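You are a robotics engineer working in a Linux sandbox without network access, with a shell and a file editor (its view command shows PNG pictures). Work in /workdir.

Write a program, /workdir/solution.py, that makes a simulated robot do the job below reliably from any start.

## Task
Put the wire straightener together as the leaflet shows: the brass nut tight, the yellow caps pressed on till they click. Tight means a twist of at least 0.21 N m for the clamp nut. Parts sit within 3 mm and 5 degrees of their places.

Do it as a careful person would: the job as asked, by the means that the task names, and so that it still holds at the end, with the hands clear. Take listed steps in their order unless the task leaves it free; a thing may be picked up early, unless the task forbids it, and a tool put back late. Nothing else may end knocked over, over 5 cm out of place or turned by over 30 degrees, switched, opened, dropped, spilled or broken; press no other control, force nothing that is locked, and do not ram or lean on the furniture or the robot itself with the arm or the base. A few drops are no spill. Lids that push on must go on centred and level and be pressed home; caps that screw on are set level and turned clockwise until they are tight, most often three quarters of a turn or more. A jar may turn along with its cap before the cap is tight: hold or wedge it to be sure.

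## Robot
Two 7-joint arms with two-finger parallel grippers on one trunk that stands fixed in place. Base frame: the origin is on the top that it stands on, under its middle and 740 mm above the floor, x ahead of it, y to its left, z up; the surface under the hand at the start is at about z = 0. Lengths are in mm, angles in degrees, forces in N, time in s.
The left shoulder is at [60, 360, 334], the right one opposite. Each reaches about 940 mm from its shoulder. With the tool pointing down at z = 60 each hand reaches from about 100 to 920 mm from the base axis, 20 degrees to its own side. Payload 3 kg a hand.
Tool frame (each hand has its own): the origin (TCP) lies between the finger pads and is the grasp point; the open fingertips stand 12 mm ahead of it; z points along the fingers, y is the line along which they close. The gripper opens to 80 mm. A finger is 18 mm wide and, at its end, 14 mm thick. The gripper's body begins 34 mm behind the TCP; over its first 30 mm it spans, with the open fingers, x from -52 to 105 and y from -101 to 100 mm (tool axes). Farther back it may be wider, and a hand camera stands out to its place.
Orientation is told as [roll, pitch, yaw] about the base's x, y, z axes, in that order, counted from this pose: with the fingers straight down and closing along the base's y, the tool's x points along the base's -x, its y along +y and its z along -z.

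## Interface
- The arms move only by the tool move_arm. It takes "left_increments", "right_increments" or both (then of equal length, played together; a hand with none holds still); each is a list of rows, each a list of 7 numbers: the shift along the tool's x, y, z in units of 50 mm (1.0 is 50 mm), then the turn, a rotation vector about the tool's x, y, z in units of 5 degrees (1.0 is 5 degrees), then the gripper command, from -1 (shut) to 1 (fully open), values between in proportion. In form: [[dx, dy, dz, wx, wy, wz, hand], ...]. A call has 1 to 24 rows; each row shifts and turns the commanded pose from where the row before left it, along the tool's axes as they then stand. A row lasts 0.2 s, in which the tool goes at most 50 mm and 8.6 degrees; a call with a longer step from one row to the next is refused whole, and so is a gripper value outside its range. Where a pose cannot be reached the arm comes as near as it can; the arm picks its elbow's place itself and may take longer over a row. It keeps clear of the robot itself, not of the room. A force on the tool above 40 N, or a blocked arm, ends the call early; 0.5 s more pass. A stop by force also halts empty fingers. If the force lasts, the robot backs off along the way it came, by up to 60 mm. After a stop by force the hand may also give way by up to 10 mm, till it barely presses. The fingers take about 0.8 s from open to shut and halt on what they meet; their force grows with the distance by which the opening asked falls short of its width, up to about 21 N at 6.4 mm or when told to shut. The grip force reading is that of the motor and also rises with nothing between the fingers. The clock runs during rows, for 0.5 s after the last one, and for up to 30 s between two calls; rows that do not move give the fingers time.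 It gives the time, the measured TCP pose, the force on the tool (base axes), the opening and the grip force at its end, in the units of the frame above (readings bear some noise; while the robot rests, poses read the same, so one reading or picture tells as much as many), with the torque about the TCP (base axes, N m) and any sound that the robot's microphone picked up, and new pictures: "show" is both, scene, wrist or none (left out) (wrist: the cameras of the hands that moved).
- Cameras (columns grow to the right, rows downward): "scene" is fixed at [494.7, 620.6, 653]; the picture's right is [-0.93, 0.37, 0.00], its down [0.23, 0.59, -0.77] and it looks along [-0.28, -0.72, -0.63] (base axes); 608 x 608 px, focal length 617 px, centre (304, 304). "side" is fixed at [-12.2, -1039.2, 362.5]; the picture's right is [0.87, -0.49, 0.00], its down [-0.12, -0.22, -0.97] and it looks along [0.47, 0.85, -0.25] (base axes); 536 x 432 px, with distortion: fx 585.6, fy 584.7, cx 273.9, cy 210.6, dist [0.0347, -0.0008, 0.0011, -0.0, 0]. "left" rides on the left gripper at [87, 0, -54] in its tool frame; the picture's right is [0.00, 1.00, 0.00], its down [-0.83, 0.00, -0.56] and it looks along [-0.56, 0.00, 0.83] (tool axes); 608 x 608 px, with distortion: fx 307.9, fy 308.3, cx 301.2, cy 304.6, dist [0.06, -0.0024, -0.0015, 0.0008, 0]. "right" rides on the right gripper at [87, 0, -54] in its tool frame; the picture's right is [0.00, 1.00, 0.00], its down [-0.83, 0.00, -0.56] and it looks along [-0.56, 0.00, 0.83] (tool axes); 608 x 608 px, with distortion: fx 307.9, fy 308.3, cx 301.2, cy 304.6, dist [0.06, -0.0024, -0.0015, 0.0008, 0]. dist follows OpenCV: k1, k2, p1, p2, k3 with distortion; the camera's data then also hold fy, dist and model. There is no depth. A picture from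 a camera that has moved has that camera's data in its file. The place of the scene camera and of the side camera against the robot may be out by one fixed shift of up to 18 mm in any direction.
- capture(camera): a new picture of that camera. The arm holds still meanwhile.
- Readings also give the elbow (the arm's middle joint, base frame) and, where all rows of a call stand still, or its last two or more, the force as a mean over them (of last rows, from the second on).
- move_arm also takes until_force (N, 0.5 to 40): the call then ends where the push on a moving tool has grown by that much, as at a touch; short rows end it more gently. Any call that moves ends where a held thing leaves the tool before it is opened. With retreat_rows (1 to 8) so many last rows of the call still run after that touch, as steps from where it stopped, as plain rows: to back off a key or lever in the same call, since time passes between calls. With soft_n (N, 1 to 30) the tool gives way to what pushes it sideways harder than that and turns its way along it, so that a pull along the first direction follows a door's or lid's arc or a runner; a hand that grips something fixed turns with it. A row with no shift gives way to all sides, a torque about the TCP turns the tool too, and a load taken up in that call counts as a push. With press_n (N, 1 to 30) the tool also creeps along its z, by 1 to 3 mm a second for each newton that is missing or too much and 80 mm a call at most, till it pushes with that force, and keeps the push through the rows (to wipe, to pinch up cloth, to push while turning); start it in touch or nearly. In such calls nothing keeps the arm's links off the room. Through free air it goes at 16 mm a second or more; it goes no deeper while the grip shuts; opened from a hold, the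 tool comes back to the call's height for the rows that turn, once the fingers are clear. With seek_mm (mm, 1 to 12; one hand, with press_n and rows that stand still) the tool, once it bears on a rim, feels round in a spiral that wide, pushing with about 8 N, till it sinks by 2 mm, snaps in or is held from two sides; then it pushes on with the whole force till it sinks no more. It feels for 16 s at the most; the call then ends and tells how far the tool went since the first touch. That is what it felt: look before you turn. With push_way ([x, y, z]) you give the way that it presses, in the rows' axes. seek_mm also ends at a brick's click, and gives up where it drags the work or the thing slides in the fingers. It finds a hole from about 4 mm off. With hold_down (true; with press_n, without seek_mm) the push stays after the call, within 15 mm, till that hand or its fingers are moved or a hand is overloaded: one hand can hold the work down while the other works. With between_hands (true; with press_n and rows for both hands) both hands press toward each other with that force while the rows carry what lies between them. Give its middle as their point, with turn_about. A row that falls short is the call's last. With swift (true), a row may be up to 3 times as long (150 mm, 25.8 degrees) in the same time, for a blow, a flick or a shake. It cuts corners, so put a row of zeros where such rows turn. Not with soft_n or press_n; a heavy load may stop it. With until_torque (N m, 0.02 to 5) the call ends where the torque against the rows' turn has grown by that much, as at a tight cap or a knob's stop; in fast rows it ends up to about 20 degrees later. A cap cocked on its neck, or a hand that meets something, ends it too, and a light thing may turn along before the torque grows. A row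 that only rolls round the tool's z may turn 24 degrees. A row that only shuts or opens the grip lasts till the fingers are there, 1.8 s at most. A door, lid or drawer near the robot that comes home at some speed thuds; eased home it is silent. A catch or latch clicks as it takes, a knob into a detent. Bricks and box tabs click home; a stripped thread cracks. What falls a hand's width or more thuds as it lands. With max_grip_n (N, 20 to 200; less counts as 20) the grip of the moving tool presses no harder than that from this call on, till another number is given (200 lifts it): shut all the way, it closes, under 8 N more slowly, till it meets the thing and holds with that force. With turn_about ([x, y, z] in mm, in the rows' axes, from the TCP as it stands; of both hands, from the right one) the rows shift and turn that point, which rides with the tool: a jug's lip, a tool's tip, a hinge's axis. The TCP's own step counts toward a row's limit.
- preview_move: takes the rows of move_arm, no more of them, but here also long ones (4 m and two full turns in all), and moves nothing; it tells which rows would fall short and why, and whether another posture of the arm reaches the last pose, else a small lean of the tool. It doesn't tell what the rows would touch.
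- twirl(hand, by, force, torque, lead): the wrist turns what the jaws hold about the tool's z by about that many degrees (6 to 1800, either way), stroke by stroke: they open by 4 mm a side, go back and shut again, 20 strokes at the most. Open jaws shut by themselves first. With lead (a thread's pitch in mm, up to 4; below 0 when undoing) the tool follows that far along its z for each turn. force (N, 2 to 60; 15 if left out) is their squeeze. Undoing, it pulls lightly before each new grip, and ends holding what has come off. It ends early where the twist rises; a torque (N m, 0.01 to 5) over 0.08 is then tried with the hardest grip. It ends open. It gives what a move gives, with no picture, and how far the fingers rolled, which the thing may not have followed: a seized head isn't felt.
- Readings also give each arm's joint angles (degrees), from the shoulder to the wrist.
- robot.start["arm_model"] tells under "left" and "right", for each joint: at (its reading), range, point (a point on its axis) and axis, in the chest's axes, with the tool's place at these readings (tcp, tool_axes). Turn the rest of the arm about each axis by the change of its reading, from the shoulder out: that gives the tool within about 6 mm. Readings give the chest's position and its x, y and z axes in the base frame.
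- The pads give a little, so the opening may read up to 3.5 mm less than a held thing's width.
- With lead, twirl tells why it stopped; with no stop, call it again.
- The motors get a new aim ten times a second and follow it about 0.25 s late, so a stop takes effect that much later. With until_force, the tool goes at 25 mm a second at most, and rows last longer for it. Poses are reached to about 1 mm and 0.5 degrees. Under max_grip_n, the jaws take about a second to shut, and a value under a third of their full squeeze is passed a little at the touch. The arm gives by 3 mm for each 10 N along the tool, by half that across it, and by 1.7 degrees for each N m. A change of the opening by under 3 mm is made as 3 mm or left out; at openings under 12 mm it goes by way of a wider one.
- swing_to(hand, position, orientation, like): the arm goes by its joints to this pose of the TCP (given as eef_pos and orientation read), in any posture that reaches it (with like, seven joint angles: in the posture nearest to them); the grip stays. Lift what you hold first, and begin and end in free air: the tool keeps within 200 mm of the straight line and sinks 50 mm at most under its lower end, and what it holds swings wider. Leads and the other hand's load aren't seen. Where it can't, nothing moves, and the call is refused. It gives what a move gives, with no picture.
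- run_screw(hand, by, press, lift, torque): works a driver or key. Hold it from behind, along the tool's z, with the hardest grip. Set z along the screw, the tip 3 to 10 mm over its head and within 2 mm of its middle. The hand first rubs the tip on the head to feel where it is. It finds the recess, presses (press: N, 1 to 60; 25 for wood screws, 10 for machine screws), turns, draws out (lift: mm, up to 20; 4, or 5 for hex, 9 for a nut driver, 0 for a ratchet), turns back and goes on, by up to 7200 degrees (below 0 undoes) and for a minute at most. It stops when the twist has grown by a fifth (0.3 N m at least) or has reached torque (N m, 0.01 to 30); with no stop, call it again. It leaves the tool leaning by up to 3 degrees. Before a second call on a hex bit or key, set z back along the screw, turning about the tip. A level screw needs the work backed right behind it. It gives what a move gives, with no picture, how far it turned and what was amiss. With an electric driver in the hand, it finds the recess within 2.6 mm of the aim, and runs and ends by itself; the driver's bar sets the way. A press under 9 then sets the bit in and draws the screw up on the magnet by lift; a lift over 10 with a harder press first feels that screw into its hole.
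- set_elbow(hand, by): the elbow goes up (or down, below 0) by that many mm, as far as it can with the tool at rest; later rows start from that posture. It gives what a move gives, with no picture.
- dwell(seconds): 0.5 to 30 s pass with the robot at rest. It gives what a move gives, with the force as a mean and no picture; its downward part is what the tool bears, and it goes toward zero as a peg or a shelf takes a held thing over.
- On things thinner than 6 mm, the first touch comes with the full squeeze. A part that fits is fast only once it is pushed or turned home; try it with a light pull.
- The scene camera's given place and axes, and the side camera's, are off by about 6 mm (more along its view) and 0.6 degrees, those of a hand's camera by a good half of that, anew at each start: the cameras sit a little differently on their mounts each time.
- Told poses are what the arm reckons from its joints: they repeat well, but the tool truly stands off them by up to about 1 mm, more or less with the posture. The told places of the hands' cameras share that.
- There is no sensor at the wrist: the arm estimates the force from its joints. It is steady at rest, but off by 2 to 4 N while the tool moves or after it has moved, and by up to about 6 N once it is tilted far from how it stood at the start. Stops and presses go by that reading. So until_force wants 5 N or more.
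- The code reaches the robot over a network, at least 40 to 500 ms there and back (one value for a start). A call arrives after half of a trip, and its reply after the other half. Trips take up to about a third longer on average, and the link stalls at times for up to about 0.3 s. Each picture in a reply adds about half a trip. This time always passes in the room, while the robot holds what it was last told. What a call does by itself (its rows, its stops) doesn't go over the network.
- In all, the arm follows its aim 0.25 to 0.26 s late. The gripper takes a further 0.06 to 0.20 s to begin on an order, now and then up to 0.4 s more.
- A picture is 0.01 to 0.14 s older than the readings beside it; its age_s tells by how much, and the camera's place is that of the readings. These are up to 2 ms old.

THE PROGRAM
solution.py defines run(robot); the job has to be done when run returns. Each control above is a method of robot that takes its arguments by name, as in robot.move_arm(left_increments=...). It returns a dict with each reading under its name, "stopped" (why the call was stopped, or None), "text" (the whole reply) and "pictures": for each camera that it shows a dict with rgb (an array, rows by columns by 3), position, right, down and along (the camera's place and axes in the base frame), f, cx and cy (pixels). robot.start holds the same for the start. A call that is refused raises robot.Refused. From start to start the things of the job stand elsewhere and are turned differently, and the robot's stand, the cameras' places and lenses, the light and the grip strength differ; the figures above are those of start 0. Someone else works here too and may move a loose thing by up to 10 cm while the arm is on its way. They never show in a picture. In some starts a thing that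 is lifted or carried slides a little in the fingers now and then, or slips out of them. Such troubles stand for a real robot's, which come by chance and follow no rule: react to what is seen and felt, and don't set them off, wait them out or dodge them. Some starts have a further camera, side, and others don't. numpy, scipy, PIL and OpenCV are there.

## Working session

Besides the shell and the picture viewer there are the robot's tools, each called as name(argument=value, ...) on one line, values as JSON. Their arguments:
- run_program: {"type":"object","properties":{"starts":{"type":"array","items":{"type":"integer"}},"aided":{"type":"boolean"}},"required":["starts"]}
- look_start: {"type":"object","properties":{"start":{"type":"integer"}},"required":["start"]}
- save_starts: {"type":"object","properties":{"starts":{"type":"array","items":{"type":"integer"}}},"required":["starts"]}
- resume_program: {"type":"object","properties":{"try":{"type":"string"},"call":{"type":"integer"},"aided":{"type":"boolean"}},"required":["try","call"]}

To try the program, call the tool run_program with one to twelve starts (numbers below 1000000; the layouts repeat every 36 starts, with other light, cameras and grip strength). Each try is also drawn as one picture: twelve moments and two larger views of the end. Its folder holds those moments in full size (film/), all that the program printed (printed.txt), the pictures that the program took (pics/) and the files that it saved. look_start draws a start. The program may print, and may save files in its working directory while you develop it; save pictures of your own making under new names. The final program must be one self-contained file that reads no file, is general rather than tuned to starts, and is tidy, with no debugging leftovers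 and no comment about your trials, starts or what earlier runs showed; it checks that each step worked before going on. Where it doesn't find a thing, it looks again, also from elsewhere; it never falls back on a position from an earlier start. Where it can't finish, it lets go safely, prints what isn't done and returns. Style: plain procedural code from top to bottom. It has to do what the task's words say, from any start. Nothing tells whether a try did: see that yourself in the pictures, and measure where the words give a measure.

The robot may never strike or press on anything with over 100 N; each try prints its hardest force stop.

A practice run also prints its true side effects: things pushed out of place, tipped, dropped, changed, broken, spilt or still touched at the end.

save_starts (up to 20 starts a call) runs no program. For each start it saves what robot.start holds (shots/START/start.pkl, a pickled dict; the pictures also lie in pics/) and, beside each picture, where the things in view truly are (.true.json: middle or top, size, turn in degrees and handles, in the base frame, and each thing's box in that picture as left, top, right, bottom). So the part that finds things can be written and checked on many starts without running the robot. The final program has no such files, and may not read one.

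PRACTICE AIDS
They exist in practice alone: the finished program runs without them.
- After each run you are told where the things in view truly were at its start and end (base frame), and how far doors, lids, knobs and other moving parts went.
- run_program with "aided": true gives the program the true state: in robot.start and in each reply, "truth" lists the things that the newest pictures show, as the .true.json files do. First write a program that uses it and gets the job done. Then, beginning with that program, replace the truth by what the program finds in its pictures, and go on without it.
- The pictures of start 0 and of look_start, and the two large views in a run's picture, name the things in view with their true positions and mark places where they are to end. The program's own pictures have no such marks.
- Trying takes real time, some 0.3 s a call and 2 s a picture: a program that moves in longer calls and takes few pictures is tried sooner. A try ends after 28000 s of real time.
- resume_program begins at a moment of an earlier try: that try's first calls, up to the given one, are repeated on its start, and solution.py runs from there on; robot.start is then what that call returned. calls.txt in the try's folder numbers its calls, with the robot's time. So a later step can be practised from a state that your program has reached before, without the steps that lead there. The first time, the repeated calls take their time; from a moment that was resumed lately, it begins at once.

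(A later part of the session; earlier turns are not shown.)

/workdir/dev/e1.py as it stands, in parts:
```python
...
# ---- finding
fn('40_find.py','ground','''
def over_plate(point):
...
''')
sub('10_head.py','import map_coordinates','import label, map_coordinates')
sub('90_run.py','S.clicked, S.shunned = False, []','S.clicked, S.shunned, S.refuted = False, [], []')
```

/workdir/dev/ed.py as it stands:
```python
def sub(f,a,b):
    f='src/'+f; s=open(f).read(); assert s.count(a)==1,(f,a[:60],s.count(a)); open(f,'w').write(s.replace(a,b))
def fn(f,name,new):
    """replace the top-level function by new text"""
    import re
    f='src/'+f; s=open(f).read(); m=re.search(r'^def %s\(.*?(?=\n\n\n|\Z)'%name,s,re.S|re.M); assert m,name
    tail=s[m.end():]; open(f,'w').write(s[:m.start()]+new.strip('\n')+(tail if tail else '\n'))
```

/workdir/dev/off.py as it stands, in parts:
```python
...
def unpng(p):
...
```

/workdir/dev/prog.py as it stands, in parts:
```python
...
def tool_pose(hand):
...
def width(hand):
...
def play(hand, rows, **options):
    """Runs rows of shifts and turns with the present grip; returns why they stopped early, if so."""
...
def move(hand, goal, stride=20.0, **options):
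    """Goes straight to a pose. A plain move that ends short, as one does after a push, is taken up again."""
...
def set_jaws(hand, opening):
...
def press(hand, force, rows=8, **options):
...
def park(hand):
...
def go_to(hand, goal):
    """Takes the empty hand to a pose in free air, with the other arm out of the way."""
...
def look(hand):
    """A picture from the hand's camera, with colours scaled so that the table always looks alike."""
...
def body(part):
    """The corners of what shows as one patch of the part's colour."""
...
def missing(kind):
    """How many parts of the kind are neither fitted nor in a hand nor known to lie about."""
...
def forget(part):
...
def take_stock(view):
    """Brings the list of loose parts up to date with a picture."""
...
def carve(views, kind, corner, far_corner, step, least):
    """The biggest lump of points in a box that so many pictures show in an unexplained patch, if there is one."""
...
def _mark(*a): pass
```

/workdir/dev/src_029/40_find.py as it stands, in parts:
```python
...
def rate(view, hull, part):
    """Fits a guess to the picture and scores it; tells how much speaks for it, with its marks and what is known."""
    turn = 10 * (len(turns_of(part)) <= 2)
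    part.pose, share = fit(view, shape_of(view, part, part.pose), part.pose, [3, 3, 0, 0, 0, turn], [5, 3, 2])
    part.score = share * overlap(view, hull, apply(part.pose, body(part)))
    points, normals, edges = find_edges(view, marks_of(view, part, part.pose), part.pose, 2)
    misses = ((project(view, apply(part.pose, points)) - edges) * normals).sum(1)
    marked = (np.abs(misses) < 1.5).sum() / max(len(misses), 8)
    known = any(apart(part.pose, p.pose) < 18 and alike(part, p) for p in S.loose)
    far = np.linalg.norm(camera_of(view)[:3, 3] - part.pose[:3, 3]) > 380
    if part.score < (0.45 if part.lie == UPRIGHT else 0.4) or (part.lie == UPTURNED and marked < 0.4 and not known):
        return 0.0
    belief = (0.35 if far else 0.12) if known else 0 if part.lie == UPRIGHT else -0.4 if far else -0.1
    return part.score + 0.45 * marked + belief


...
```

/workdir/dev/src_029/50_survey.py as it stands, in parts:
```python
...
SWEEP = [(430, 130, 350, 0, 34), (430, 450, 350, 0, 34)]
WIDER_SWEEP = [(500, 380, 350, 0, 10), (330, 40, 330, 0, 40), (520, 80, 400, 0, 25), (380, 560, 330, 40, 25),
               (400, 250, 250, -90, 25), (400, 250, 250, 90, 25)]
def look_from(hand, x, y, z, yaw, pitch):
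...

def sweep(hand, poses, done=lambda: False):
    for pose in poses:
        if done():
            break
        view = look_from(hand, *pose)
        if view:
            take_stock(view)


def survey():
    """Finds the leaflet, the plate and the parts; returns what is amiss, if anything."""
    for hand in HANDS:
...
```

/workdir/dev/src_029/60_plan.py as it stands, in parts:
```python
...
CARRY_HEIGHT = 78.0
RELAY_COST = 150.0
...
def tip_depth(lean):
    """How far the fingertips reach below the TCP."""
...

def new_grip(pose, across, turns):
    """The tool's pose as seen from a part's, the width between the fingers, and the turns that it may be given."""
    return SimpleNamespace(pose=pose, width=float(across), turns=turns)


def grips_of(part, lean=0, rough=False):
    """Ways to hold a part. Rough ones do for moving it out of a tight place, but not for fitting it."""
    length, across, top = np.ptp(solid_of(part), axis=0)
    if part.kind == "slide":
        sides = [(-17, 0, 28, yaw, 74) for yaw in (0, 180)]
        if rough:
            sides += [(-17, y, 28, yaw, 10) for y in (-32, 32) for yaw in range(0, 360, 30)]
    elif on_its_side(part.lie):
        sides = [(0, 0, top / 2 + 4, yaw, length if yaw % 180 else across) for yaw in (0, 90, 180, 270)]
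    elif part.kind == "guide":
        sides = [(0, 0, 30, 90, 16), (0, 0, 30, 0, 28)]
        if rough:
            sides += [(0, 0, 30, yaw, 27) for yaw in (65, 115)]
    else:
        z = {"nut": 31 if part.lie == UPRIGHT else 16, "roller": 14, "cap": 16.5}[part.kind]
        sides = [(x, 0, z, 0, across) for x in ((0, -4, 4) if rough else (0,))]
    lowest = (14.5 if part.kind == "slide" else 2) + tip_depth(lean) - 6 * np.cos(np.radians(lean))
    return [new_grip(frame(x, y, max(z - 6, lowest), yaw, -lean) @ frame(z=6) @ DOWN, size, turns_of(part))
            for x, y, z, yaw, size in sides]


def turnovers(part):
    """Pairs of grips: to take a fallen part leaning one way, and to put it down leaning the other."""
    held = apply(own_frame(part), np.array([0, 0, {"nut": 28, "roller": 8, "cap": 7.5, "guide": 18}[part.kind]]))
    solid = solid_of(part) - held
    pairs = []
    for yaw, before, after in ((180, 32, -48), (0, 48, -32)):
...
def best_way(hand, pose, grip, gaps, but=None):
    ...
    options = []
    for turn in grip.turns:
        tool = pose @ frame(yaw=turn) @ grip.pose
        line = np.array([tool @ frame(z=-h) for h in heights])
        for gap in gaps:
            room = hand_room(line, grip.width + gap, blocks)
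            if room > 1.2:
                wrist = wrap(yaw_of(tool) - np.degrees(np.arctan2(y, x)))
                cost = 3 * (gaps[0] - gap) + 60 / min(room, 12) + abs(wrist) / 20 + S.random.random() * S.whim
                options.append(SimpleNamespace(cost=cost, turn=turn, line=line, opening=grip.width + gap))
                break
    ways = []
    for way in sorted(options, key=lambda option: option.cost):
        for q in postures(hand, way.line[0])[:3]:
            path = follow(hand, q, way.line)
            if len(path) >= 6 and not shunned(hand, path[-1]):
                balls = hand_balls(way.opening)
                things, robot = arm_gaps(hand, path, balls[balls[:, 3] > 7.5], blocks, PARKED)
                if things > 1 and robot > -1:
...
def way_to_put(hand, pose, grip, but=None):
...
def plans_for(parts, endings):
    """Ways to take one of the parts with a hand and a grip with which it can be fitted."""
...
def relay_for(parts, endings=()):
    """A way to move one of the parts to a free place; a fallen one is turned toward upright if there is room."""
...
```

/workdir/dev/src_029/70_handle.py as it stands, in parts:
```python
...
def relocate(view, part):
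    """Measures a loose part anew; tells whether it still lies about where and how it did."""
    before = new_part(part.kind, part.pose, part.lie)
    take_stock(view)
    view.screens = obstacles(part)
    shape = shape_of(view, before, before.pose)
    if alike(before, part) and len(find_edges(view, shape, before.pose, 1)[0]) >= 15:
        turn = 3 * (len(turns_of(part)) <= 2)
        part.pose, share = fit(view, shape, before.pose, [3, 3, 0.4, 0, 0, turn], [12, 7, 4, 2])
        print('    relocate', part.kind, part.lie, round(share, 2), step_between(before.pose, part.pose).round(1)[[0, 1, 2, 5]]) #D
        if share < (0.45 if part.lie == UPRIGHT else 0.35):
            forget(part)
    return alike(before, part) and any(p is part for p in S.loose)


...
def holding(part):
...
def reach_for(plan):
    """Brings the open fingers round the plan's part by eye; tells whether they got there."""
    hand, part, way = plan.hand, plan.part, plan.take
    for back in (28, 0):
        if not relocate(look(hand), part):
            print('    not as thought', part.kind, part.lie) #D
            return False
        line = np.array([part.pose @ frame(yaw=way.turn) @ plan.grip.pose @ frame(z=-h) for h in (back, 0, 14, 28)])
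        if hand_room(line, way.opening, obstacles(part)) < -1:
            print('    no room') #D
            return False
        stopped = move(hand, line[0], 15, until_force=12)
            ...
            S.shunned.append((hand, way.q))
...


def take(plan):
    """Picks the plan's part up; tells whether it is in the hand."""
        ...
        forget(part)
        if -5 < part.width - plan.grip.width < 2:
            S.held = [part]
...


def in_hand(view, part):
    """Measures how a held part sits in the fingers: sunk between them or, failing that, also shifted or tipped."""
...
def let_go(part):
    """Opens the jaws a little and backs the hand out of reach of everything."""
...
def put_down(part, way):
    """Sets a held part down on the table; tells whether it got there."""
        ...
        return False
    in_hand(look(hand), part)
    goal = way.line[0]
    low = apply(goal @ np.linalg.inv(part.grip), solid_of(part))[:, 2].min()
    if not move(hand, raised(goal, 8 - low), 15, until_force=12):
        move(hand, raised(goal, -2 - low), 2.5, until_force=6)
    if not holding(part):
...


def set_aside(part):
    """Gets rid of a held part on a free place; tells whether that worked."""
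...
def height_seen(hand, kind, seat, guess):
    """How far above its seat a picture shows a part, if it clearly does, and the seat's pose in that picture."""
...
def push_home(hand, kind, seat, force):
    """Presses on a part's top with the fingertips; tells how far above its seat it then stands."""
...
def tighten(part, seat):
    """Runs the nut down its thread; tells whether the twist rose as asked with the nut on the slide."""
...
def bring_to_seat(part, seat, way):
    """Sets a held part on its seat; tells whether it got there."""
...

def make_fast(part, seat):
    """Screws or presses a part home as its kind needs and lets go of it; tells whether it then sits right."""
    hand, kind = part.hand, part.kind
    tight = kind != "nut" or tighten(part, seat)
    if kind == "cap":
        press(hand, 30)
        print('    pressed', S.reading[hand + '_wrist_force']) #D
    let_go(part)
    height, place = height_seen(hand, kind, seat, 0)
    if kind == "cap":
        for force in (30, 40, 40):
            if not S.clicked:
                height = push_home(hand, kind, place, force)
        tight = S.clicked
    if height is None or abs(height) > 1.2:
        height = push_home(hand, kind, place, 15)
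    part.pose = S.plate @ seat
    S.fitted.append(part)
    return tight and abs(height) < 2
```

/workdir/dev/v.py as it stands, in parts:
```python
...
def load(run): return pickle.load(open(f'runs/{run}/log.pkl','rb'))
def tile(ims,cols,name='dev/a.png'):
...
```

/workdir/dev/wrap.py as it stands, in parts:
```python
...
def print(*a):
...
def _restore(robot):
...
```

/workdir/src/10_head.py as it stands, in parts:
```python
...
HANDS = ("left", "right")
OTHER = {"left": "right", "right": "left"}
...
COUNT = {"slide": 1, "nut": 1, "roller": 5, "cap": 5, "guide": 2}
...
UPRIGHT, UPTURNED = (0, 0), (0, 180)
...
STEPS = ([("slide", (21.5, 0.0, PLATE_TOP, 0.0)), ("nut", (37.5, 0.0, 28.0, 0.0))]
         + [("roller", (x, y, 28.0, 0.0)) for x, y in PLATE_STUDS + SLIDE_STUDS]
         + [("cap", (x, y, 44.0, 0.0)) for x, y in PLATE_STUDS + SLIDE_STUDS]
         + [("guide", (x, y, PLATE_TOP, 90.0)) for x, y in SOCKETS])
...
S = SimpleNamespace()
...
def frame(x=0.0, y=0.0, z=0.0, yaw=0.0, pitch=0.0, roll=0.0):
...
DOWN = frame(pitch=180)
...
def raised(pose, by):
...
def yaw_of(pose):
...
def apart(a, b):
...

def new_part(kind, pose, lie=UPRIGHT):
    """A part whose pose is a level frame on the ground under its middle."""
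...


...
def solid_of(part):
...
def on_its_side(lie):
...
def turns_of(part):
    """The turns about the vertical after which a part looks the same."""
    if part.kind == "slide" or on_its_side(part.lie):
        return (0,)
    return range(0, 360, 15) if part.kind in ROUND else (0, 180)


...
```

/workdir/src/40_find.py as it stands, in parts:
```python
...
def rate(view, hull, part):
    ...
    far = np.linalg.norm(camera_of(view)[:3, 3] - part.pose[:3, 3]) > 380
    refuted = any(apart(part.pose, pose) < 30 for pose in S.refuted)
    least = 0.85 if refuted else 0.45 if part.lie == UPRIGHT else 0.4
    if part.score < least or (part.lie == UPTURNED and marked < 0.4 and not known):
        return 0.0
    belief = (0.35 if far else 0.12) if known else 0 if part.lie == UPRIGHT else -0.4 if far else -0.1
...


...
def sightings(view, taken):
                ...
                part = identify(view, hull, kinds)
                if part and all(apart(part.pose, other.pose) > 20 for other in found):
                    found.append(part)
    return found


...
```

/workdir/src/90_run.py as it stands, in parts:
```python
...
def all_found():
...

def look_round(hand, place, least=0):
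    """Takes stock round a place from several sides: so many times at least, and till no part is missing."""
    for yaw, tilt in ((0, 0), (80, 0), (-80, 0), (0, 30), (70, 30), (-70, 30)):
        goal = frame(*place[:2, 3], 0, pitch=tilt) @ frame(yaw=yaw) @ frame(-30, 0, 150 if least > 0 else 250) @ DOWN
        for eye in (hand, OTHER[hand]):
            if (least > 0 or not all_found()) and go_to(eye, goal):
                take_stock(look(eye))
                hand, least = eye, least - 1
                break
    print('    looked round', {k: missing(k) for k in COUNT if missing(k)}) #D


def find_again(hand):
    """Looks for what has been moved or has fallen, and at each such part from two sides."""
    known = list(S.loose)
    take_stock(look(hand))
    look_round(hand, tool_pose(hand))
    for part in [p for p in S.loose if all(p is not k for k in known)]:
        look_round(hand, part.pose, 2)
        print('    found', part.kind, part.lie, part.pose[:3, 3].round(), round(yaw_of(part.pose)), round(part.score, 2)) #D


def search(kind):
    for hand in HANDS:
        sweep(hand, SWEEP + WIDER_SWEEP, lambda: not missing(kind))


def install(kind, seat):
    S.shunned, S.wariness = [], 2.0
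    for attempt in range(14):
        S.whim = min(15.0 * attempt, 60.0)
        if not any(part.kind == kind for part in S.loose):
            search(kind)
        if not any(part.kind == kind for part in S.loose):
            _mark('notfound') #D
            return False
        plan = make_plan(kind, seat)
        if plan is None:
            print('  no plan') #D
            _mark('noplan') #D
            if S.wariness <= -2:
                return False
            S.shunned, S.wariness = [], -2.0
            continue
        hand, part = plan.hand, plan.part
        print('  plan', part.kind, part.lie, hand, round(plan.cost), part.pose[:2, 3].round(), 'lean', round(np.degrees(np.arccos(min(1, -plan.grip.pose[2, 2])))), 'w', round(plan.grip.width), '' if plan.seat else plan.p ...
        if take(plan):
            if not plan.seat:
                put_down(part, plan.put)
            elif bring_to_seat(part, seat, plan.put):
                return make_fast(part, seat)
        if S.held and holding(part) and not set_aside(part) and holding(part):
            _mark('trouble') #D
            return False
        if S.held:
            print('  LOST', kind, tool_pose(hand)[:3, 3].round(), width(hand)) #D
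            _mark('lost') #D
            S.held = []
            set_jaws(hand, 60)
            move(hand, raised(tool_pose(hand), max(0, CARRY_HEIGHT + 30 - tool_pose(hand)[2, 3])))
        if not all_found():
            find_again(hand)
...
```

```bash
cd /workdir && cat > dev/e2.py <<'E'
import sys; sys.path.insert(0,'dev')
from ed import *
fn('10_head.py','new_part','''
def new_part(kind, pose, lie=UPRIGHT, lump=None):
    """A part whose pose is a level frame under its middle. A stray one, of unknown lie, has a lump of points."""
    return SimpleNamespace(kind=kind, pose=pose, lie=lie, lump=lump, score=0.0)


def is_stray(part):
    return part.lump is not None
''')
sub('10_head.py','''    if part.kind == "slide" or on_its_side(part.lie):
''','''    if is_stray(part):
        return (0, 180)
    if part.kind == "slide" or on_its_side(part.lie):
''')
fn('60_plan.py','new_grip','''
def new_grip(pose, across, turns, cost=0.0):
    """The tool's pose as seen from a part's, the width between the fingers, and the turns that it may be given."""
    return SimpleNamespace(pose=pose, width=float(across), turns=turns, cost=cost)
''')
fn('60_plan.py','grips_of','''
def grips_of(part, lean=0, rough=False):
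    """Ways to hold a part. Rough ones do for moving it out of a tight place, but not for fitting it."""
    length, across, top = np.ptp(solid_of(part), axis=0)
    floor = 2.0
    if is_stray(part):
        rim = 8 if part.kind == "roller" else 0
        sides = [(0, 0, top / 2 + above, yaw, np.ptp(part.lump @ frame(yaw=yaw)[:3, 1]) + rim)
                 for yaw in range(0, 180, 15) for above in (3, 8, 12)]
    elif part.kind == "slide":
        sides, floor = [(-17, 0, 28, yaw, 74) for yaw in (0, 180)], 14.5
        if rough:
            sides += [(-17, y, 28, yaw, 10) for y in (-32, 32) for yaw in range(0, 360, 30)]
    elif on_its_side(part.lie):
        sides = [(0, 0, top / 2 + 4, yaw, length if yaw % 180 else across) for yaw in (0, 90, 180, 270)]
    elif part.kind == "guide":
        sides = [(0, 0, 30, 90, 16), (0, 0, 30, 0, 28)]
        if rough:
            sides += [(0, 0, 30, yaw, 27) for yaw in (65, 115)]
    else:
        z = {"nut": 31 if part.lie == UPRIGHT else 16, "roller": 14, "cap": 16.5}[part.kind]
        sides = [(x, 0, z, 0, across) for x in ((0, -4, 4) if rough else (0,))]
    lowest = floor + tip_depth(lean) - 6 * np.cos(np.radians(lean))
    return [new_grip(frame(x, y, max(z - 6, lowest), yaw, -lean) @ frame(z=6) @ DOWN, size, turns_of(part),
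                     (4 * z + 2 * size) * is_stray(part)) for x, y, z, yaw, size in sides if size < 75]
''')
sub('60_plan.py','''                cost = 3 * (gaps[0] - gap) + 60 / min(room, 12) + abs(wrist) / 20 + S.random.random() * S.whim
''','''                cost = 3 * (gaps[0] - gap) + 60 / min(room, 12) + abs(wrist) / 20 + S.random.random() * S.whim
                cost += grip.cost
''')
fn('60_plan.py','make_plan','''
def clear_round(parts):
    """A way to move a neighbour of these parts to a free place."""
    return relay_for([p for p in S.loose if any(0 < apart(p.pose, part.pose) < 130 for part in parts)])


def make_plan(kind, seat):
    """Which part to take with which hand, and where to bring it: to its seat or first to a free place."""
    strays = list(filter(is_stray, S.loose))
    if strays:
        return relay_for(strays) or clear_round(strays)
    parts = [part for part in S.loose if part.kind == kind]
    seated = new_part(kind, S.plate @ seat)
    endings = [(hand, grip, way_to_put(hand, seated.pose, grip)) for hand in HANDS for grip in grips_of(seated)]
    endings = [ending for ending in endings if ending[2]]
    plans = plans_for(parts, endings)
    if endings and min((plan.cost for plan in plans), default=np.inf) > RELAY_COST + 40:
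        plans += filter(None, [relay_for(parts, endings)])
    return min(plans, key=lambda plan: plan.cost, default=None) or clear_round(parts if endings else [seated])
''')
sub('70_handle.py','''            forget(part)
    return alike''','''            S.refuted.append(before.pose)
            forget(part)
    return alike''')
sub('70_handle.py','if not relocate(look(hand), part):','if not is_stray(part) and not relocate(look(hand), part):')
sub('70_handle.py','if -5 < part.width - plan.grip.width < 2:','if (8 if is_stray(part) else plan.grip.width - 5) < part.width < plan.grip.width + 2 + 6 * is_stray(part):')
sub('70_handle.py','''        forget(part)
        if (8''','''        forget(part)
        if (8''')
sub('70_handle.py','move(hand, raised(goal, -2 - low), 2.5, until_force=6)','move(hand, raised(goal, -12 - low), 2.5, until_force=6)')
sub('70_handle.py','''    in_hand(look(hand), part)
    goal = way.line[0]''','''    if not is_stray(part):
        in_hand(look(hand), part)
    goal = way.line[0]''')
fn('70_handle.py','make_fast','''
def make_fast(part, seat):
    """Screws or presses a part home as its kind needs and lets go of it; tells whether it then sits right."""
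    hand, kind = part.hand, part.kind
    tight = kind != "nut" or tighten(part, seat)
    if kind == "cap":
        press(hand, 30)
        print('    pressed', S.reading[hand + '_wrist_force']) #D
    let_go(part)
    height, place = height_seen(hand, kind, seat, 0)
    for force in (40, 40, 40) if kind == "cap" else (15,):
        if height is None or abs(height) > (0.9 if kind == "cap" else 1.2) or (kind == "cap" and not S.clicked):
            height = push_home(hand, kind, place, force)
    if not tight or abs(height) > 2 or (kind == "cap" and not S.clicked):
        return False
    S.fitted.append(new_part(kind, S.plate @ seat))
    return True
''')
fn('50_survey.py','sweep','''
def sweep(hand, poses, done=lambda: False):
    """Takes stock from these poses in turn till that is done; returns the pictures."""
    views = []
    for pose in poses:
        view = not done() and look_from(hand, *pose)
        if view:
            take_stock(view)
            views.append(view)
    return views
''')
fn('90_run.py','look_round','''
def look_round(hand, place, least=0):
    """Takes stock round a place: from so many sides nearby, or from higher up till no part is missing."""
    views = []
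    for yaw, tilt in ((0, 0), (80, 0), (-80, 0), (0, 30), (70, 30), (-70, 30)):
        goal = frame(*place[:2, 3], 0, pitch=tilt) @ frame(yaw=yaw) @ frame(-30, 0, 150 if least else 250) @ DOWN
        for eye in (hand, OTHER[hand]):
            if (len(views) < least if least else not all_found()) and go_to(eye, goal):
                hand = eye
                views.append(look(hand))
                take_stock(views[-1])
                break
    print('    looked round', len(views), {k: missing(k) for k in COUNT if missing(k)}) #D
    return views


def note_stray(views):
    """Measures a missing part that these pictures show askew or on the plate, roughly, from four sides."""
    for kind in filter(missing, COUNT):
        lump = carve(views, kind, (40, -640, 8), (680, 640, 60), 7, 2)
        if lump is not None:
            middle = lump.mean(0)
            print('    suspect', kind, middle.round(), len(lump)) #D
            lump = carve(look_round(views[-1].hand, frame(*middle), 4), kind, middle - 80, middle + 80, 2.5, 3)
        if lump is not None and missing(kind) and len(lump) > 100:
            heights = body(new_part(kind, np.eye(4)))[:, 2]
            x, y, z = lump.mean(0) - [0, 0, (heights.min() + heights.max()) / 2]
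            S.loose.append(new_part(kind, frame(x, y, max(z, 0)), lump=lump))
            print('    stray', kind, lump.mean(0).round(), np.ptp(lump, axis=0), len(lump)) #D
''')
fn('90_run.py','find_again','''
def find_again(hand):
    """Looks for what has been moved or has fallen, and at each such part from two sides."""
    known, view = list(S.loose), look(hand)
    take_stock(view)
    views = [view] + look_round(hand, view.tool)
    for part in [p for p in S.loose if all(p is not k for k in known)]:
        views += look_round(hand, part.pose, 2)
        print('    found', part.kind, part.lie, part.pose[:3, 3].round(), round(yaw_of(part.pose)), round(part.score, 2)) #D
    note_stray(views)
''')
fn('90_run.py','search','''
def search(kind):
    """Looks all over the table and the plate for a part of this kind."""
    views = []
    for hand in HANDS:
        views += sweep(hand, SWEEP + WIDER_SWEEP, lambda: not missing(kind))
    if missing(kind):
        note_stray(views + look_round(HANDS[0], S.plate))


def empty_hand(part):
    """Frees the hand after a mishap: puts down what is still in it; tells whether it is then free."""
    hand = part.hand
    play(hand, np.zeros((4, 6)))
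    part.width = max(width(hand), 10)
    if not set_aside(part):
        if holding(part):
            return False
        print('  LOST', part.kind, tool_pose(hand)[:3, 3].round(), width(hand)) #D
        _mark('lost%d' % sum('LOST' in l for l in _TXT)) #D
        S.held = []
        set_jaws(hand, 60)
        move(hand, raised(tool_pose(hand), max(0, CARRY_HEIGHT + 30 - tool_pose(hand)[2, 3])))
    return True
''')
fn('90_run.py','install','''
def install(kind, seat):
    """Fits a part of this kind on its seat, moving or turning it first where that is needed; tells whether it did."""
    S.shunned, S.refuted, S.wariness = [], [], 2.0
    for attempt in range(14):
        S.whim = min(15.0 * attempt, 60.0)
        if not any(part.kind == kind for part in S.loose):
            search(kind)
        if not any(part.kind == kind for part in S.loose):
            _mark('notfound') #D
            return False
        plan = make_plan(kind, seat)
        if plan is None:
            print('  no plan') #D
            _mark('noplan') #D
            if S.wariness <= -2:
                return False
            S.shunned, S.wariness = [], -2.0
            continue
        hand, part = plan.hand, plan.part
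        print('  plan', part.kind, 'stray' if is_stray(part) else part.lie, hand, round(plan.cost), part.pose[:3, 3].round(), 'lean', round(np.degrees(np.arccos(min(1, -plan.grip.pose[2, 2])))), 'w', round(plan.grip.width), round(plan.take.opening), 'z', round(plan.take.line[0][2, 3]), '' if plan.seat else plan.put.line[0][:2, 3].round()) #D
        if take(plan):
            if not plan.seat:
                put_down(part, plan.put)
            elif bring_to_seat(part, seat, plan.put) and make_fast(part, seat):
                return True
        if S.held and not empty_hand(part):
            _mark('trouble') #D
            return False
        S.loose = [p for p in S.loose if not is_stray(p)]
        if not all_found():
            find_again(hand)
    return False
''')
E
python3 dev/e2.py && python3 dev/build.py dbg && python3 -c "
import sys; sys.path.insert(0,'dev'); import prog" && cat dev/build.py
```

```text
import sys,glob,re
src=''.join(open(f).read() for f in sorted(glob.glob('src/*.py')))
clean=''.join(l for l in src.splitlines(True) if not l.rstrip().endswith('#D'))
open('dev/prog.py','w').write(src+'\ndef _note(*a): pass\ndef _mark(*a): pass\n')
if len(sys.argv)>1:
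    extra=''.join(open(f).read() for f in sys.argv[2:])
    open('solution.py','w').write(src+'\n'+extra+open('dev/wrap.py').read())
else: open('solution.py','w').write(clean.rstrip()+'\n')
compile(open('solution.py').read(),'solution.py','exec')
```

```bash
cd /workdir && cat > dev/e3.py <<'E'
import sys; sys.path.insert(0,'dev')
from ed import *
fn('70_handle.py','make_fast','''
def make_fast(part, seat):
    """Screws or presses a part home as its kind needs and lets go of it; tells whether it then sits right."""
    hand, kind = part.hand, part.kind
    tight = kind != "nut" or tighten(part, seat)
    if kind == "cap":
        press(hand, 30)
        print('    pressed', S.reading[hand + '_wrist_force']) #D
    let_go(part)
    forces, play_seen = ((40, 40, 40, 15), 0.9) if kind == "cap" else ((15,), 1.2)
    for force in forces:
        height, place = height_seen(hand, kind, seat, 0)
        if height is not None and abs(height) < play_seen and (S.clicked or kind != "cap"):
            break
        height = push_home(hand, kind, place, force)
        if height < -4:
            break
    return tight and abs(height) < 2 and (S.clicked or kind != "cap")
''')
fn('90_run.py','empty_hand','''
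def empty_hand(part):
    """Frees the hand after a mishap; what is still in it is put on a free place or, failing that, set down below."""
    hand = part.hand
    play(hand, np.zeros((4, 6)))
    part.width = max(width(hand), 10)
    if not set_aside(part):
        if holding(part):
            _mark('trouble') #D
            move(hand, raised(tool_pose(hand), 12 - tool_pose(hand)[2, 3]), 4, until_force=6)
        print('  LOST', part.kind, tool_pose(hand)[:3, 3].round(), width(hand)) #D
        let_go(part)
        set_jaws(hand, 60)
        _mark('lost%d' % sum('LOST' in l for l in _TXT)) #D
''')
sub('90_run.py','''                return True
        if S.held and not empty_hand(part):
            _mark('trouble') #D
            return False
''','''                S.fitted.append(new_part(kind, S.plate @ seat))
                return True
        if S.held:
            empty_hand(part)
''')
E
python3 dev/e3.py
cat > dev/fix.py <<'E'
def _fix():
    S.refuted=getattr(S,'refuted',[])
    for p in S.loose+S.fitted+S.held:
        if not hasattr(p,'lump'): p.lump=None
E
cat > dev/x1.py <<'E'
def run(robot):
    _restore(robot); _fix()
    S.fitted=S.fitted[:-1]
    kind,seat=STEPS[8]; seat=frame(*seat); hand='right'
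    h,place=height_seen(hand,'cap',seat,0)
    push_home(hand,'cap',place,40)
    h,place=height_seen(hand,'cap',seat,0)
    push_home(hand,'cap',place,15)
    park(hand)
E
python3 dev/resume.py 029_start34 step9 dev/fix.py dev/x1.py
```

```text
call 365
```

resume_program(try="029_start34", call=365)

```text
start 34: the program ran to its end; ended at 807 s after 20 calls; force stops 4, the hardest at 41 N; side effects: none; picture: runs/030_start34/film.png
truly, at the start (base frame, mm): roller slide middle [418.0, -159.0, 19.0], turned -92.0 degrees; grooved roller middle [109.0, 149.0, 8.0], turned 37.0 degrees; grooved roller middle [248.0, 156.0, 8.0], turned -163.0 degrees; grooved roller middle [433.0, 79.0, 8.0], turned -115.0 degrees; grooved roller middle [446.0, 269.0, 8.0], turned -112.0 degrees; grooved roller middle [353.0, 391.0, 8.0], turned 98.0 degrees; wire guide middle [242.0, 276.0, 17.0], turned 101.0 degrees; wire guide middle [296.0, 209.0, 17.0], turned -74.0 degrees; clamp nut middle [329.0, -270.0, 18.0], turned -77.0 degrees; stud cap middle [435.0, -396.0, 8.0], turned -147.0 degrees; stud cap middle [473.0, -452.0, 8.0], turned -7.0 degrees; stud cap middle [467.0, -344.0, 8.0], turned 42.0 degrees; stud cap middle [503.0, -257.0, 8.0], turned 136.0 degrees; stud cap middle [371.0, -462.0, 8.0], turned -45.0 degrees; leaflet middle [608.0, 58.0, 133.0], turned -89.0 degrees
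truly, at the end (base frame, mm): roller slide middle [344.0, -50.0, 35.0], turned -90.0 degrees; grooved roller middle [327.0, -82.0, 36.0], turned -53.0 degrees; grooved roller middle [291.0, 14.0, 36.0], turned 124.0 degrees; grooved roller middle [291.0, -114.0, 36.0], turned 157.0 degrees; grooved roller middle [291.0, -50.0, 36.0], turned 68.0 degrees; grooved roller middle [327.0, -18.0, 36.0], turned 99.0 degrees; wire guide middle [242.0, 276.0, 17.0], turned 101.0 degrees; wire guide middle [296.0, 209.0, 17.0], turned -74.0 degrees; clamp nut middle [360.0, -50.0, 46.0], turned -101.0 degrees; stud cap middle [435.0, -396.0, 8.0], turned -147.0 degrees; stud cap middle [291.0, -50.0, 52.0], turned 69.0 degrees; stud cap middle [467.0, -344.0, 8.0], turned 42.0 degrees; stud cap middle [291.0, -114.0, 52.0], turned 132.0 degrees; stud cap middle [371.0, -462.0, 8.0], turned -45.0 degrees
  13   797     pushed cap 15 0.5 [-3.1, -2.9, 12.5] real 25 s, cpu 1 s
```

```bash
cd /workdir && cat runs/030_start34/dbg.txt | cut -c1-200; cat > dev/x2.py <<'E'
def run(robot):
    _restore(robot); _fix()
    S.held=[]; hand='left'
    set_jaws(hand,60); move(hand, raised(tool_pose(hand), 20))
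    find_again(hand)
    S.refuted=[p.pose for p in S.loose if p.lie!=UPRIGHT]
    S.loose=[p for p in S.loose if p.lie==UPRIGHT]
    find_again(hand)
    print(install('roller',frame(*STEPS[2][1])))
    park(hand)
E
python3 - <<'E'
import pickle
L=pickle.load(open('/workdir/runs/029_start24/log.pkl','rb'))
print([(l[1][1],l[1][2]) for l in L if l[0]=='note' and l[1][0]=='state'])
E
sed -i 's/^m=m\[0\]/m=m[int(__import__("os").environ.get("K",0))]/' dev/resume.py; K=1 python3 dev/resume.py 029_start24 lost dev/fix.py dev/x2.py
```

```text
   1   779     plate 0.52 [-0.9 -1.2  1.4 -0.2  0.1 -0.2]
   1   779     seen cap 1.0 [-0.2 -0.2  0.3]
   4   782       ! stopped in row 8 (right hand): the force on the tool changed by as much as was asked; the commanded pose now l []
   6   786       ! stopped in row 4 (right hand): the force on the tool passed its limit at 41 N (the readings are from after the []
   6   786     pushed cap 40 -1.4 [-3.7, -2.5, 12.3]
   9   788     plate 0.52 [-0.1  0.2 -0.2  0.  -0.1 -0.2]
   9   788     seen cap 1.0 [-0.2 -0.2  0.2]
  12   794       ! stopped in row 8 (right hand): the force on the tool changed by as much as was asked; the commanded pose now l []
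  13   797     pushed cap 15 0.5 [-3.1, -2.9, 12.5]
[('step0', 88), ('lost', 100), ('step1', 137), ('step2', 176), ('lost', 191), ('step3', 243), ('lost', 253), ('step4', 288), ('step5', 315), ('step6', 336)]
call 191
```

resume_program(try="029_start24", call=191)

```text
start 24: the program ran to its end; ended at 671 s after 78 calls; force stops 0; side effects: none; picture: runs/031_start24/film.png
truly, at the start (base frame, mm): roller slide middle [475.0, -381.0, 19.0], turned -118.0 degrees; grooved roller middle [199.0, -33.0, 8.0], turned -11.0 degrees; grooved roller middle [554.0, 234.0, 8.0], turned -104.0 degrees; grooved roller middle [421.0, 155.0, 8.0], turned -157.0 degrees; grooved roller middle [401.0, 298.0, 8.0], turned 144.0 degrees; grooved roller middle [287.0, 207.0, 8.0], turned 131.0 degrees; wire guide middle [243.0, 345.0, 17.0], turned -148.0 degrees; wire guide middle [444.0, -122.0, 17.0], turned 43.0 degrees; clamp nut middle [263.0, -444.0, 18.0], turned 39.0 degrees; stud cap middle [355.0, -402.0, 8.0], turned 94.0 degrees; stud cap middle [391.0, -320.0, 8.0], turned 93.0 degrees; stud cap middle [215.0, -237.0, 8.0], turned 66.0 degrees; stud cap middle [474.0, -60.0, 8.0], turned 137.0 degrees; stud cap middle [368.0, -252.0, 8.0], turned 129.0 degrees; leaflet middle [630.0, -38.0, 133.0], turned -88.0 degrees; leaflet middle [921.0, -50.0, 133.0], turned 90.0 degrees
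truly, at the end (base frame, mm): roller slide middle [344.0, -50.0, 35.0], turned -90.0 degrees; grooved roller middle [291.0, -114.0, 36.0], turned -101.0 degrees; grooved roller middle [554.0, 234.0, 8.0], turned -104.0 degrees; grooved roller middle [397.0, 117.0, 15.0], turned 95.0 degrees; grooved roller middle [401.0, 298.0, 8.0], turned 144.0 degrees; grooved roller middle [287.0, 207.0, 8.0], turned 131.0 degrees; wire guide middle [243.0, 345.0, 17.0], turned -148.0 degrees; wire guide middle [444.0, -122.0, 17.0], turned 43.0 degrees; clamp nut middle [360.0, -50.0, 46.0], turned 161.0 degrees; stud cap middle [355.0, -402.0, 8.0], turned 94.0 degrees; stud cap middle [391.0, -320.0, 8.0], turned 93.0 degrees; stud cap middle [215.0, -237.0, 8.0], turned 66.0 degrees; stud cap middle [474.0, -60.0, 8.0], turned 137.0 degrees; stud cap middle [363.0, -254.0, 8.0], turned 133.0 degrees
  75   665 True real 105 s, cpu 17 s
```

```bash
cd /workdir && cat runs/031_start24/dbg.txt | cut -c1-200
```

```text
   6   537     looked round 1 {}
  15   554     looked round 2 {}
  15   554     found roller (0, 0) [555. 234.   0.] 0 0.88
  25   572     looked round 2 {}
  25   572     found roller (0, 90) [401. 125.   0.] -110 0.57
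  41   601     looked round 3 {}
  50   618     looked round 2 {}
  50   618     found roller (0, 0) [399. 117.   0.] 0 0.89
  50   618   plan roller (0, 0) left 15 [199. -33.   0.] lean 0 w 40 64 z 14 
  57   633     relocate roller (0, 0) 0.96 [ 0.8 -0.2  0.1  0. ]
  59   638     relocate roller (0, 0) 0.96 [-0.2  0.1 -0.4  0. ]
  61   643     grip 39.4 43.8
  67   652     in hand 0.8 [ 0.  -0.3 -0.3 -0.   0.   0. ] 39.4
  67   652     plate 0.7 [-0.4  0.6  0.6  0.1 -0.1  0.1]
  69   654     plate 0.6 [-0.1  0.1  0.   0.   0.1 -0. ]
  72   661     rest [-0.2 -0.1  0. ] [-1.9, 2.9, 7.2]
  75   665     plate 0.62 [-0.2  0.6  0.5  0.1 -0.1 -0. ]
  75   665     seen roller 0.9 [-0.1 -0.4 -0.4]
  75   665 True
```

```bash
cd /workdir && cat > dev/e4.py <<'E'
import sys; sys.path.insert(0,'dev')
from ed import *
sub('40_find.py','''    refuted = any(apart(part.pose, pose) < 30 for pose in S.refuted)
    least = 0.85 if refuted else 0.45 if part.lie == UPRIGHT else 0.4
    if part.score < least or (part.lie == UPTURNED and marked < 0.4 and not known):
''','''    if part.score < (0.45 if part.lie == UPRIGHT else 0.4) or (part.lie == UPTURNED and marked < 0.4 and not known):
''')
sub('40_find.py','''                if part and all(apart(part.pose, other.pose) > 20 for other in found):
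''','''                if part and all(apart(part.pose, other.pose) > 20 for other in found + S.refuted):
''')
sub('70_handle.py','S.refuted.append(before.pose)','S.refuted.append(before)')
sub('90_run.py','''    note_stray(views)
''','''    note_stray(views)
    S.refuted = []
''')
sub('90_run.py','S.shunned, S.refuted, S.wariness = [], [], 2.0','S.shunned, S.wariness = [], 2.0')
E
python3 dev/e4.py; cat > dev/x2.py <<'E'
def run(robot):
    _restore(robot); _fix()
    for n in (6,):
        print(install('roller',frame(*STEPS[n][1])))
    park('left'); park('right')
E
python3 dev/resume.py 029_start24 step6 dev/fix.py dev/x2.py
```

```text
call 336
```

resume_program(try="029_start24", call=336)

```text
start 24: the program ran to its end; ended at 1057 s after 142 calls; force stops 0; side effects: none; picture: runs/032_start24/film.png
truly, at the start (base frame, mm): roller slide middle [475.0, -381.0, 19.0], turned -118.0 degrees; grooved roller middle [199.0, -33.0, 8.0], turned -11.0 degrees; grooved roller middle [554.0, 234.0, 8.0], turned -104.0 degrees; grooved roller middle [421.0, 155.0, 8.0], turned -157.0 degrees; grooved roller middle [401.0, 298.0, 8.0], turned 144.0 degrees; grooved roller middle [287.0, 207.0, 8.0], turned 131.0 degrees; wire guide middle [243.0, 345.0, 17.0], turned -148.0 degrees; wire guide middle [444.0, -122.0, 17.0], turned 43.0 degrees; clamp nut middle [263.0, -444.0, 18.0], turned 39.0 degrees; stud cap middle [355.0, -402.0, 8.0], turned 94.0 degrees; stud cap middle [391.0, -320.0, 8.0], turned 93.0 degrees; stud cap middle [215.0, -237.0, 8.0], turned 66.0 degrees; stud cap middle [474.0, -60.0, 8.0], turned 137.0 degrees; stud cap middle [368.0, -252.0, 8.0], turned 129.0 degrees; leaflet middle [630.0, -38.0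, 133.0], turned -88.0 degrees; leaflet middle [921.0, -50.0, 133.0], turned 90.0 degrees
truly, at the end (base frame, mm): roller slide middle [344.0, -50.0, 35.0], turned -90.0 degrees; grooved roller middle [291.0, -114.0, 36.0], turned -101.0 degrees; grooved roller middle [305.0, -57.0, 46.0], turned -76.0 degrees; grooved roller middle [327.0, -18.0, 36.0], turned -104.0 degrees; grooved roller middle [291.0, 14.0, 36.0], turned -158.0 degrees; grooved roller middle [328.0, -83.0, 56.0], turned 52.0 degrees; wire guide middle [243.0, 345.0, 17.0], turned -148.0 degrees; wire guide middle [444.0, -122.0, 17.0], turned 43.0 degrees; clamp nut middle [360.0, -50.0, 46.0], turned 161.0 degrees; stud cap middle [355.0, -402.0, 8.0], turned 94.0 degrees; stud cap middle [391.0, -320.0, 8.0], turned 93.0 degrees; stud cap middle [215.0, -237.0, 8.0], turned 66.0 degrees; stud cap middle [474.0, -60.0, 8.0], turned 137.0 degrees; stud cap middle [363.0, -254.0, 8.0], turned 133.0 degrees
 138  1048 True real 195 s, cpu 25 s
```

```bash
cd /workdir && cat runs/032_start24/dbg.txt | cut -c1-200
```

```text
   0   789   plan roller (0, 90) right 191 [394. 110.   0.] lean 32 w 40 64 z 27 [326. 160.]
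  10   807     relocate roller (0, 90) 0.72 [ 2.2 -0.7  0.1  1.5]
  12   812     relocate roller (0, 90) 0.16 [-5.7 -0.7  0.3  0.3]
  12   812     not as thought roller (0, 90)
  55   890     looked round 5 {'roller': 1}
  55   890     suspect roller [399. 118.  18.] 38
  80   935     looked round 4 {'roller': 1}
  80   935     stray roller [400. 119.  19.] [27.5 25.  45. ] 722
  80   935   plan roller stray right 285 [400. 119.   4.] lean 0 w 35 59 z 18 [440.   0.]
  86   954     grip 40.3 44.2
  95   973       ! stopped in row 5 (right hand): the force on the tool changed by as much as was asked; the commanded pose now l []
  95   973     put 2.0 -0.0
  98   976     looked round 0 {}
 109   995     looked round 2 {}
 109   995     found roller (0, 0) [444.   0.   0.] 0 0.97
 109   995   plan roller (0, 0) right 59 [444.   0.   0.] lean 0 w 40 64 z 14 
 114  1005     relocate roller (0, 0) 0.99 [-0.4  0.  -0.   0. ]
 116  1010     relocate roller (0, 0) 0.99 [ 0.  -0.1  0.1  0. ]
 118  1015     grip 39.1 43.3
 121  1019     in hand 0.64 [-0.   0.2 -0.4  0.  -0.  -0. ] 39.1
 121  1019     plate 0.48 [-0.5  0.5 -0.3  0.  -0.2 -0.2]
 123  1022     plate 0.42 [-0.1  0.3 -0.1 -0.  -0.3 -0.3]
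 125  1026       ! stopped in row 5 (right hand): the force on the tool changed by as much as was asked; the commanded pose now l []
 126  1029     rest [  0.2  -0.  -22. ] [1.8, 1.8, 7.0]
 127  1032       ! stopped in row 8 (right hand): it sank and bears again, or is held from two sides; the commanded pose is now t []
 127  1032     seek [  0.1  -0.8 -17.1] [4.2, 0.3, 1.2]
 129  1034     in hand 0.63 [-0. -0. -0. -0.  0. -0.] 39.1
 129  1034     plate 0.49 [ 0.  -0.1 -0.1  0.  -0.3 -0.4]
 131  1037     plate 0.4 [-0.3  0.2 -0.3  0.  -0.2 -0.3]
 134  1043     rest [-0.2 -0.2  0.1] [2.0, 1.2, 7.8]
 138  1048     plate 0.42 [-0.2  0.5 -0.  -0.  -0.2 -0.2]
 138  1048     seen roller 0.92 [0.2 0.1 0.1]
 138  1048 True
```

```bash
cd /workdir && export OMP_NUM_THREADS=1 && sed -n '/ 299 /,/ 350 /p' runs/029_start24/dbg.txt | cut -c1-170; ls runs/032_start24/pics | head -50; cat > dev/t22.py <<'E'
from off import *
ims=[]
def caps(run):
    L=load(run); n=0
    for name,kw,r in L[1:]:
        if name=='note' or isinstance(r,str): continue
        n+=1
        if name=='capture': yield n,unpng(r['pictures'][kw['camera']])['rgb']
a=dict(caps('029_start24')); b=dict(caps('032_start24')); print(list(b))
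ims=[a[315],a[336],a[360],b[list(b)[2]],b[121],b[138]]
tile([cv2.resize(i,(450,450),interpolation=cv2.INTER_AREA) for i in ims],3)
E
python3 dev/t22.py
```

```text
 299   725     relocate roller (0, 0) 0.93 [ 0.5  0.2 -0.5  0. ]
 301   730     grip 39.1 44.5
 306   738     in hand 0.83 [-0.   0.1 -0.5 -0.   0.   0. ] 39.1
 306   738     plate 0.64 [-0.1  0.1  0.6 -0.1 -0.3 -0.2]
 308   741     plate 0.58 [-0.3  0.1 -0.3 -0.  -0.3 -0. ]
 311   747     rest [-0.5 -0.5  0.3] [-1.4, 2.4, 6.9]
 315   752     plate 0.63 [-0.2 -0.1  0.2 -0.1 -0.3 -0.1]
 315   752     seen roller 0.86 [ 0.2  0.2 -0.6]
 315   752   plan roller (0, 0) right 42 [287. 207.] lean 0 w 40 
 319   760     relocate roller (0, 0) 0.95 [-0.2  0.7  0.   0. ]
 321   764     relocate roller (0, 0) 0.88 [ 0.7  0.5 -0.6  0. ]
 323   769     grip 39.4 43.4
 327   774     in hand 0.81 [ 0.   0.2 -0.4 -0.   0.  -0. ] 39.4
 327   774     plate 0.6 [ 0.4  0.4  0.3  0.   0.1 -0.4]
 329   777     plate 0.6 [ 0.3  0.  -0.5 -0.   0.1 -0.3]
 332   784     rest [-0.9  0.8  0.3] [4.4, 0.3, 6.3]
 336   789     plate 0.6 [ 0.3  0.2 -0.1 -0.   0.  -0.2]
 336   789     seen roller 0.76 [ 0.1  0.5 -0.9]
 336   789   plan roller (0, 90) right 191 [394. 110.] lean 32 w 40 [326. 160.]
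 346   809     relocate roller (0, 90) 0.72 [ 2.5 -0.7  0.1  2.5]
 348   814     relocate roller (0, 90) 0.16 [-6.  -0.1  0.2  0.5]
 348   814     not as thought roller (0, 90)
 350   817     looked round {}
386_right.json
386_right.png
397_right.json
397_right.png
399_right.json
399_right.png
401_right.json
401_right.png
411_right.json
411_right.png
415_right.json
415_right.png
423_right.json
423_right.png
432_right.json
432_right.png
443_right.json
443_right.png
449_right.json
449_right.png
453_right.json
453_right.png
460_right.json
460_right.png
469_right.json
469_right.png
488_right.json
488_right.png
495_right.json
495_right.png
500_right.json
500_right.png
505_right.json
505_right.png
507_right.json
507_right.png
512_right.json
512_right.png
514_right.json
514_right.png
520_right.json
520_right.png
522_right.json
522_right.png
530_right.json
530_right.png
[10, 12, 14, 24, 28, 35, 44, 55, 60, 64, 71, 80, 98, 105, 109, 114, 116, 121, 123, 129, 131, 138]
```

View /workdir/dev/a.png

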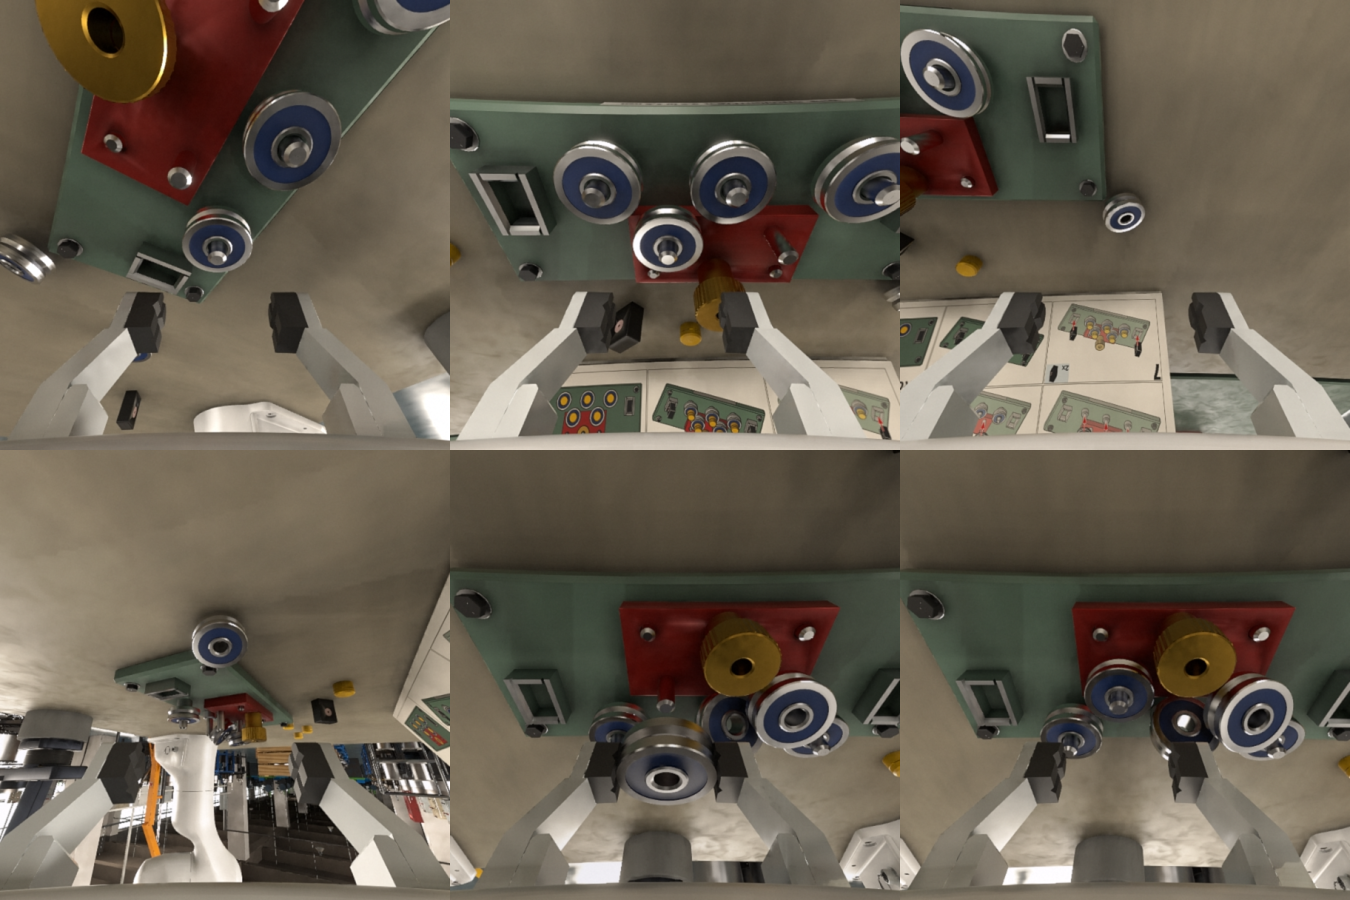

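```bash
cd /workdir && export OMP_NUM_THREADS=1 && sed -i 's/^ims=\[a.*/ims=[b[14][200:500,200:500],b[24],b[28],b[35]]/;s/ims\],3)/ims],4)/' dev/t22.py && python3 dev/t22.py; sed -n '340,400p' runs/032_start24/calls.txt | cut -c1-120 | head -5; grep -n "stopped\|force" runs/032_start24/calls.txt | head
```

```text
[10, 12, 14, 24, 28, 35, 44, 55, 60, 64, 71, 80, 98, 105, 109, 114, 116, 121, 123, 129, 131, 138]
340 798.0 s swing_to
341 799.9 s swing_to
342 801.7 s swing_to
343 803.5 s swing_to
344 805.4 s swing_to
```

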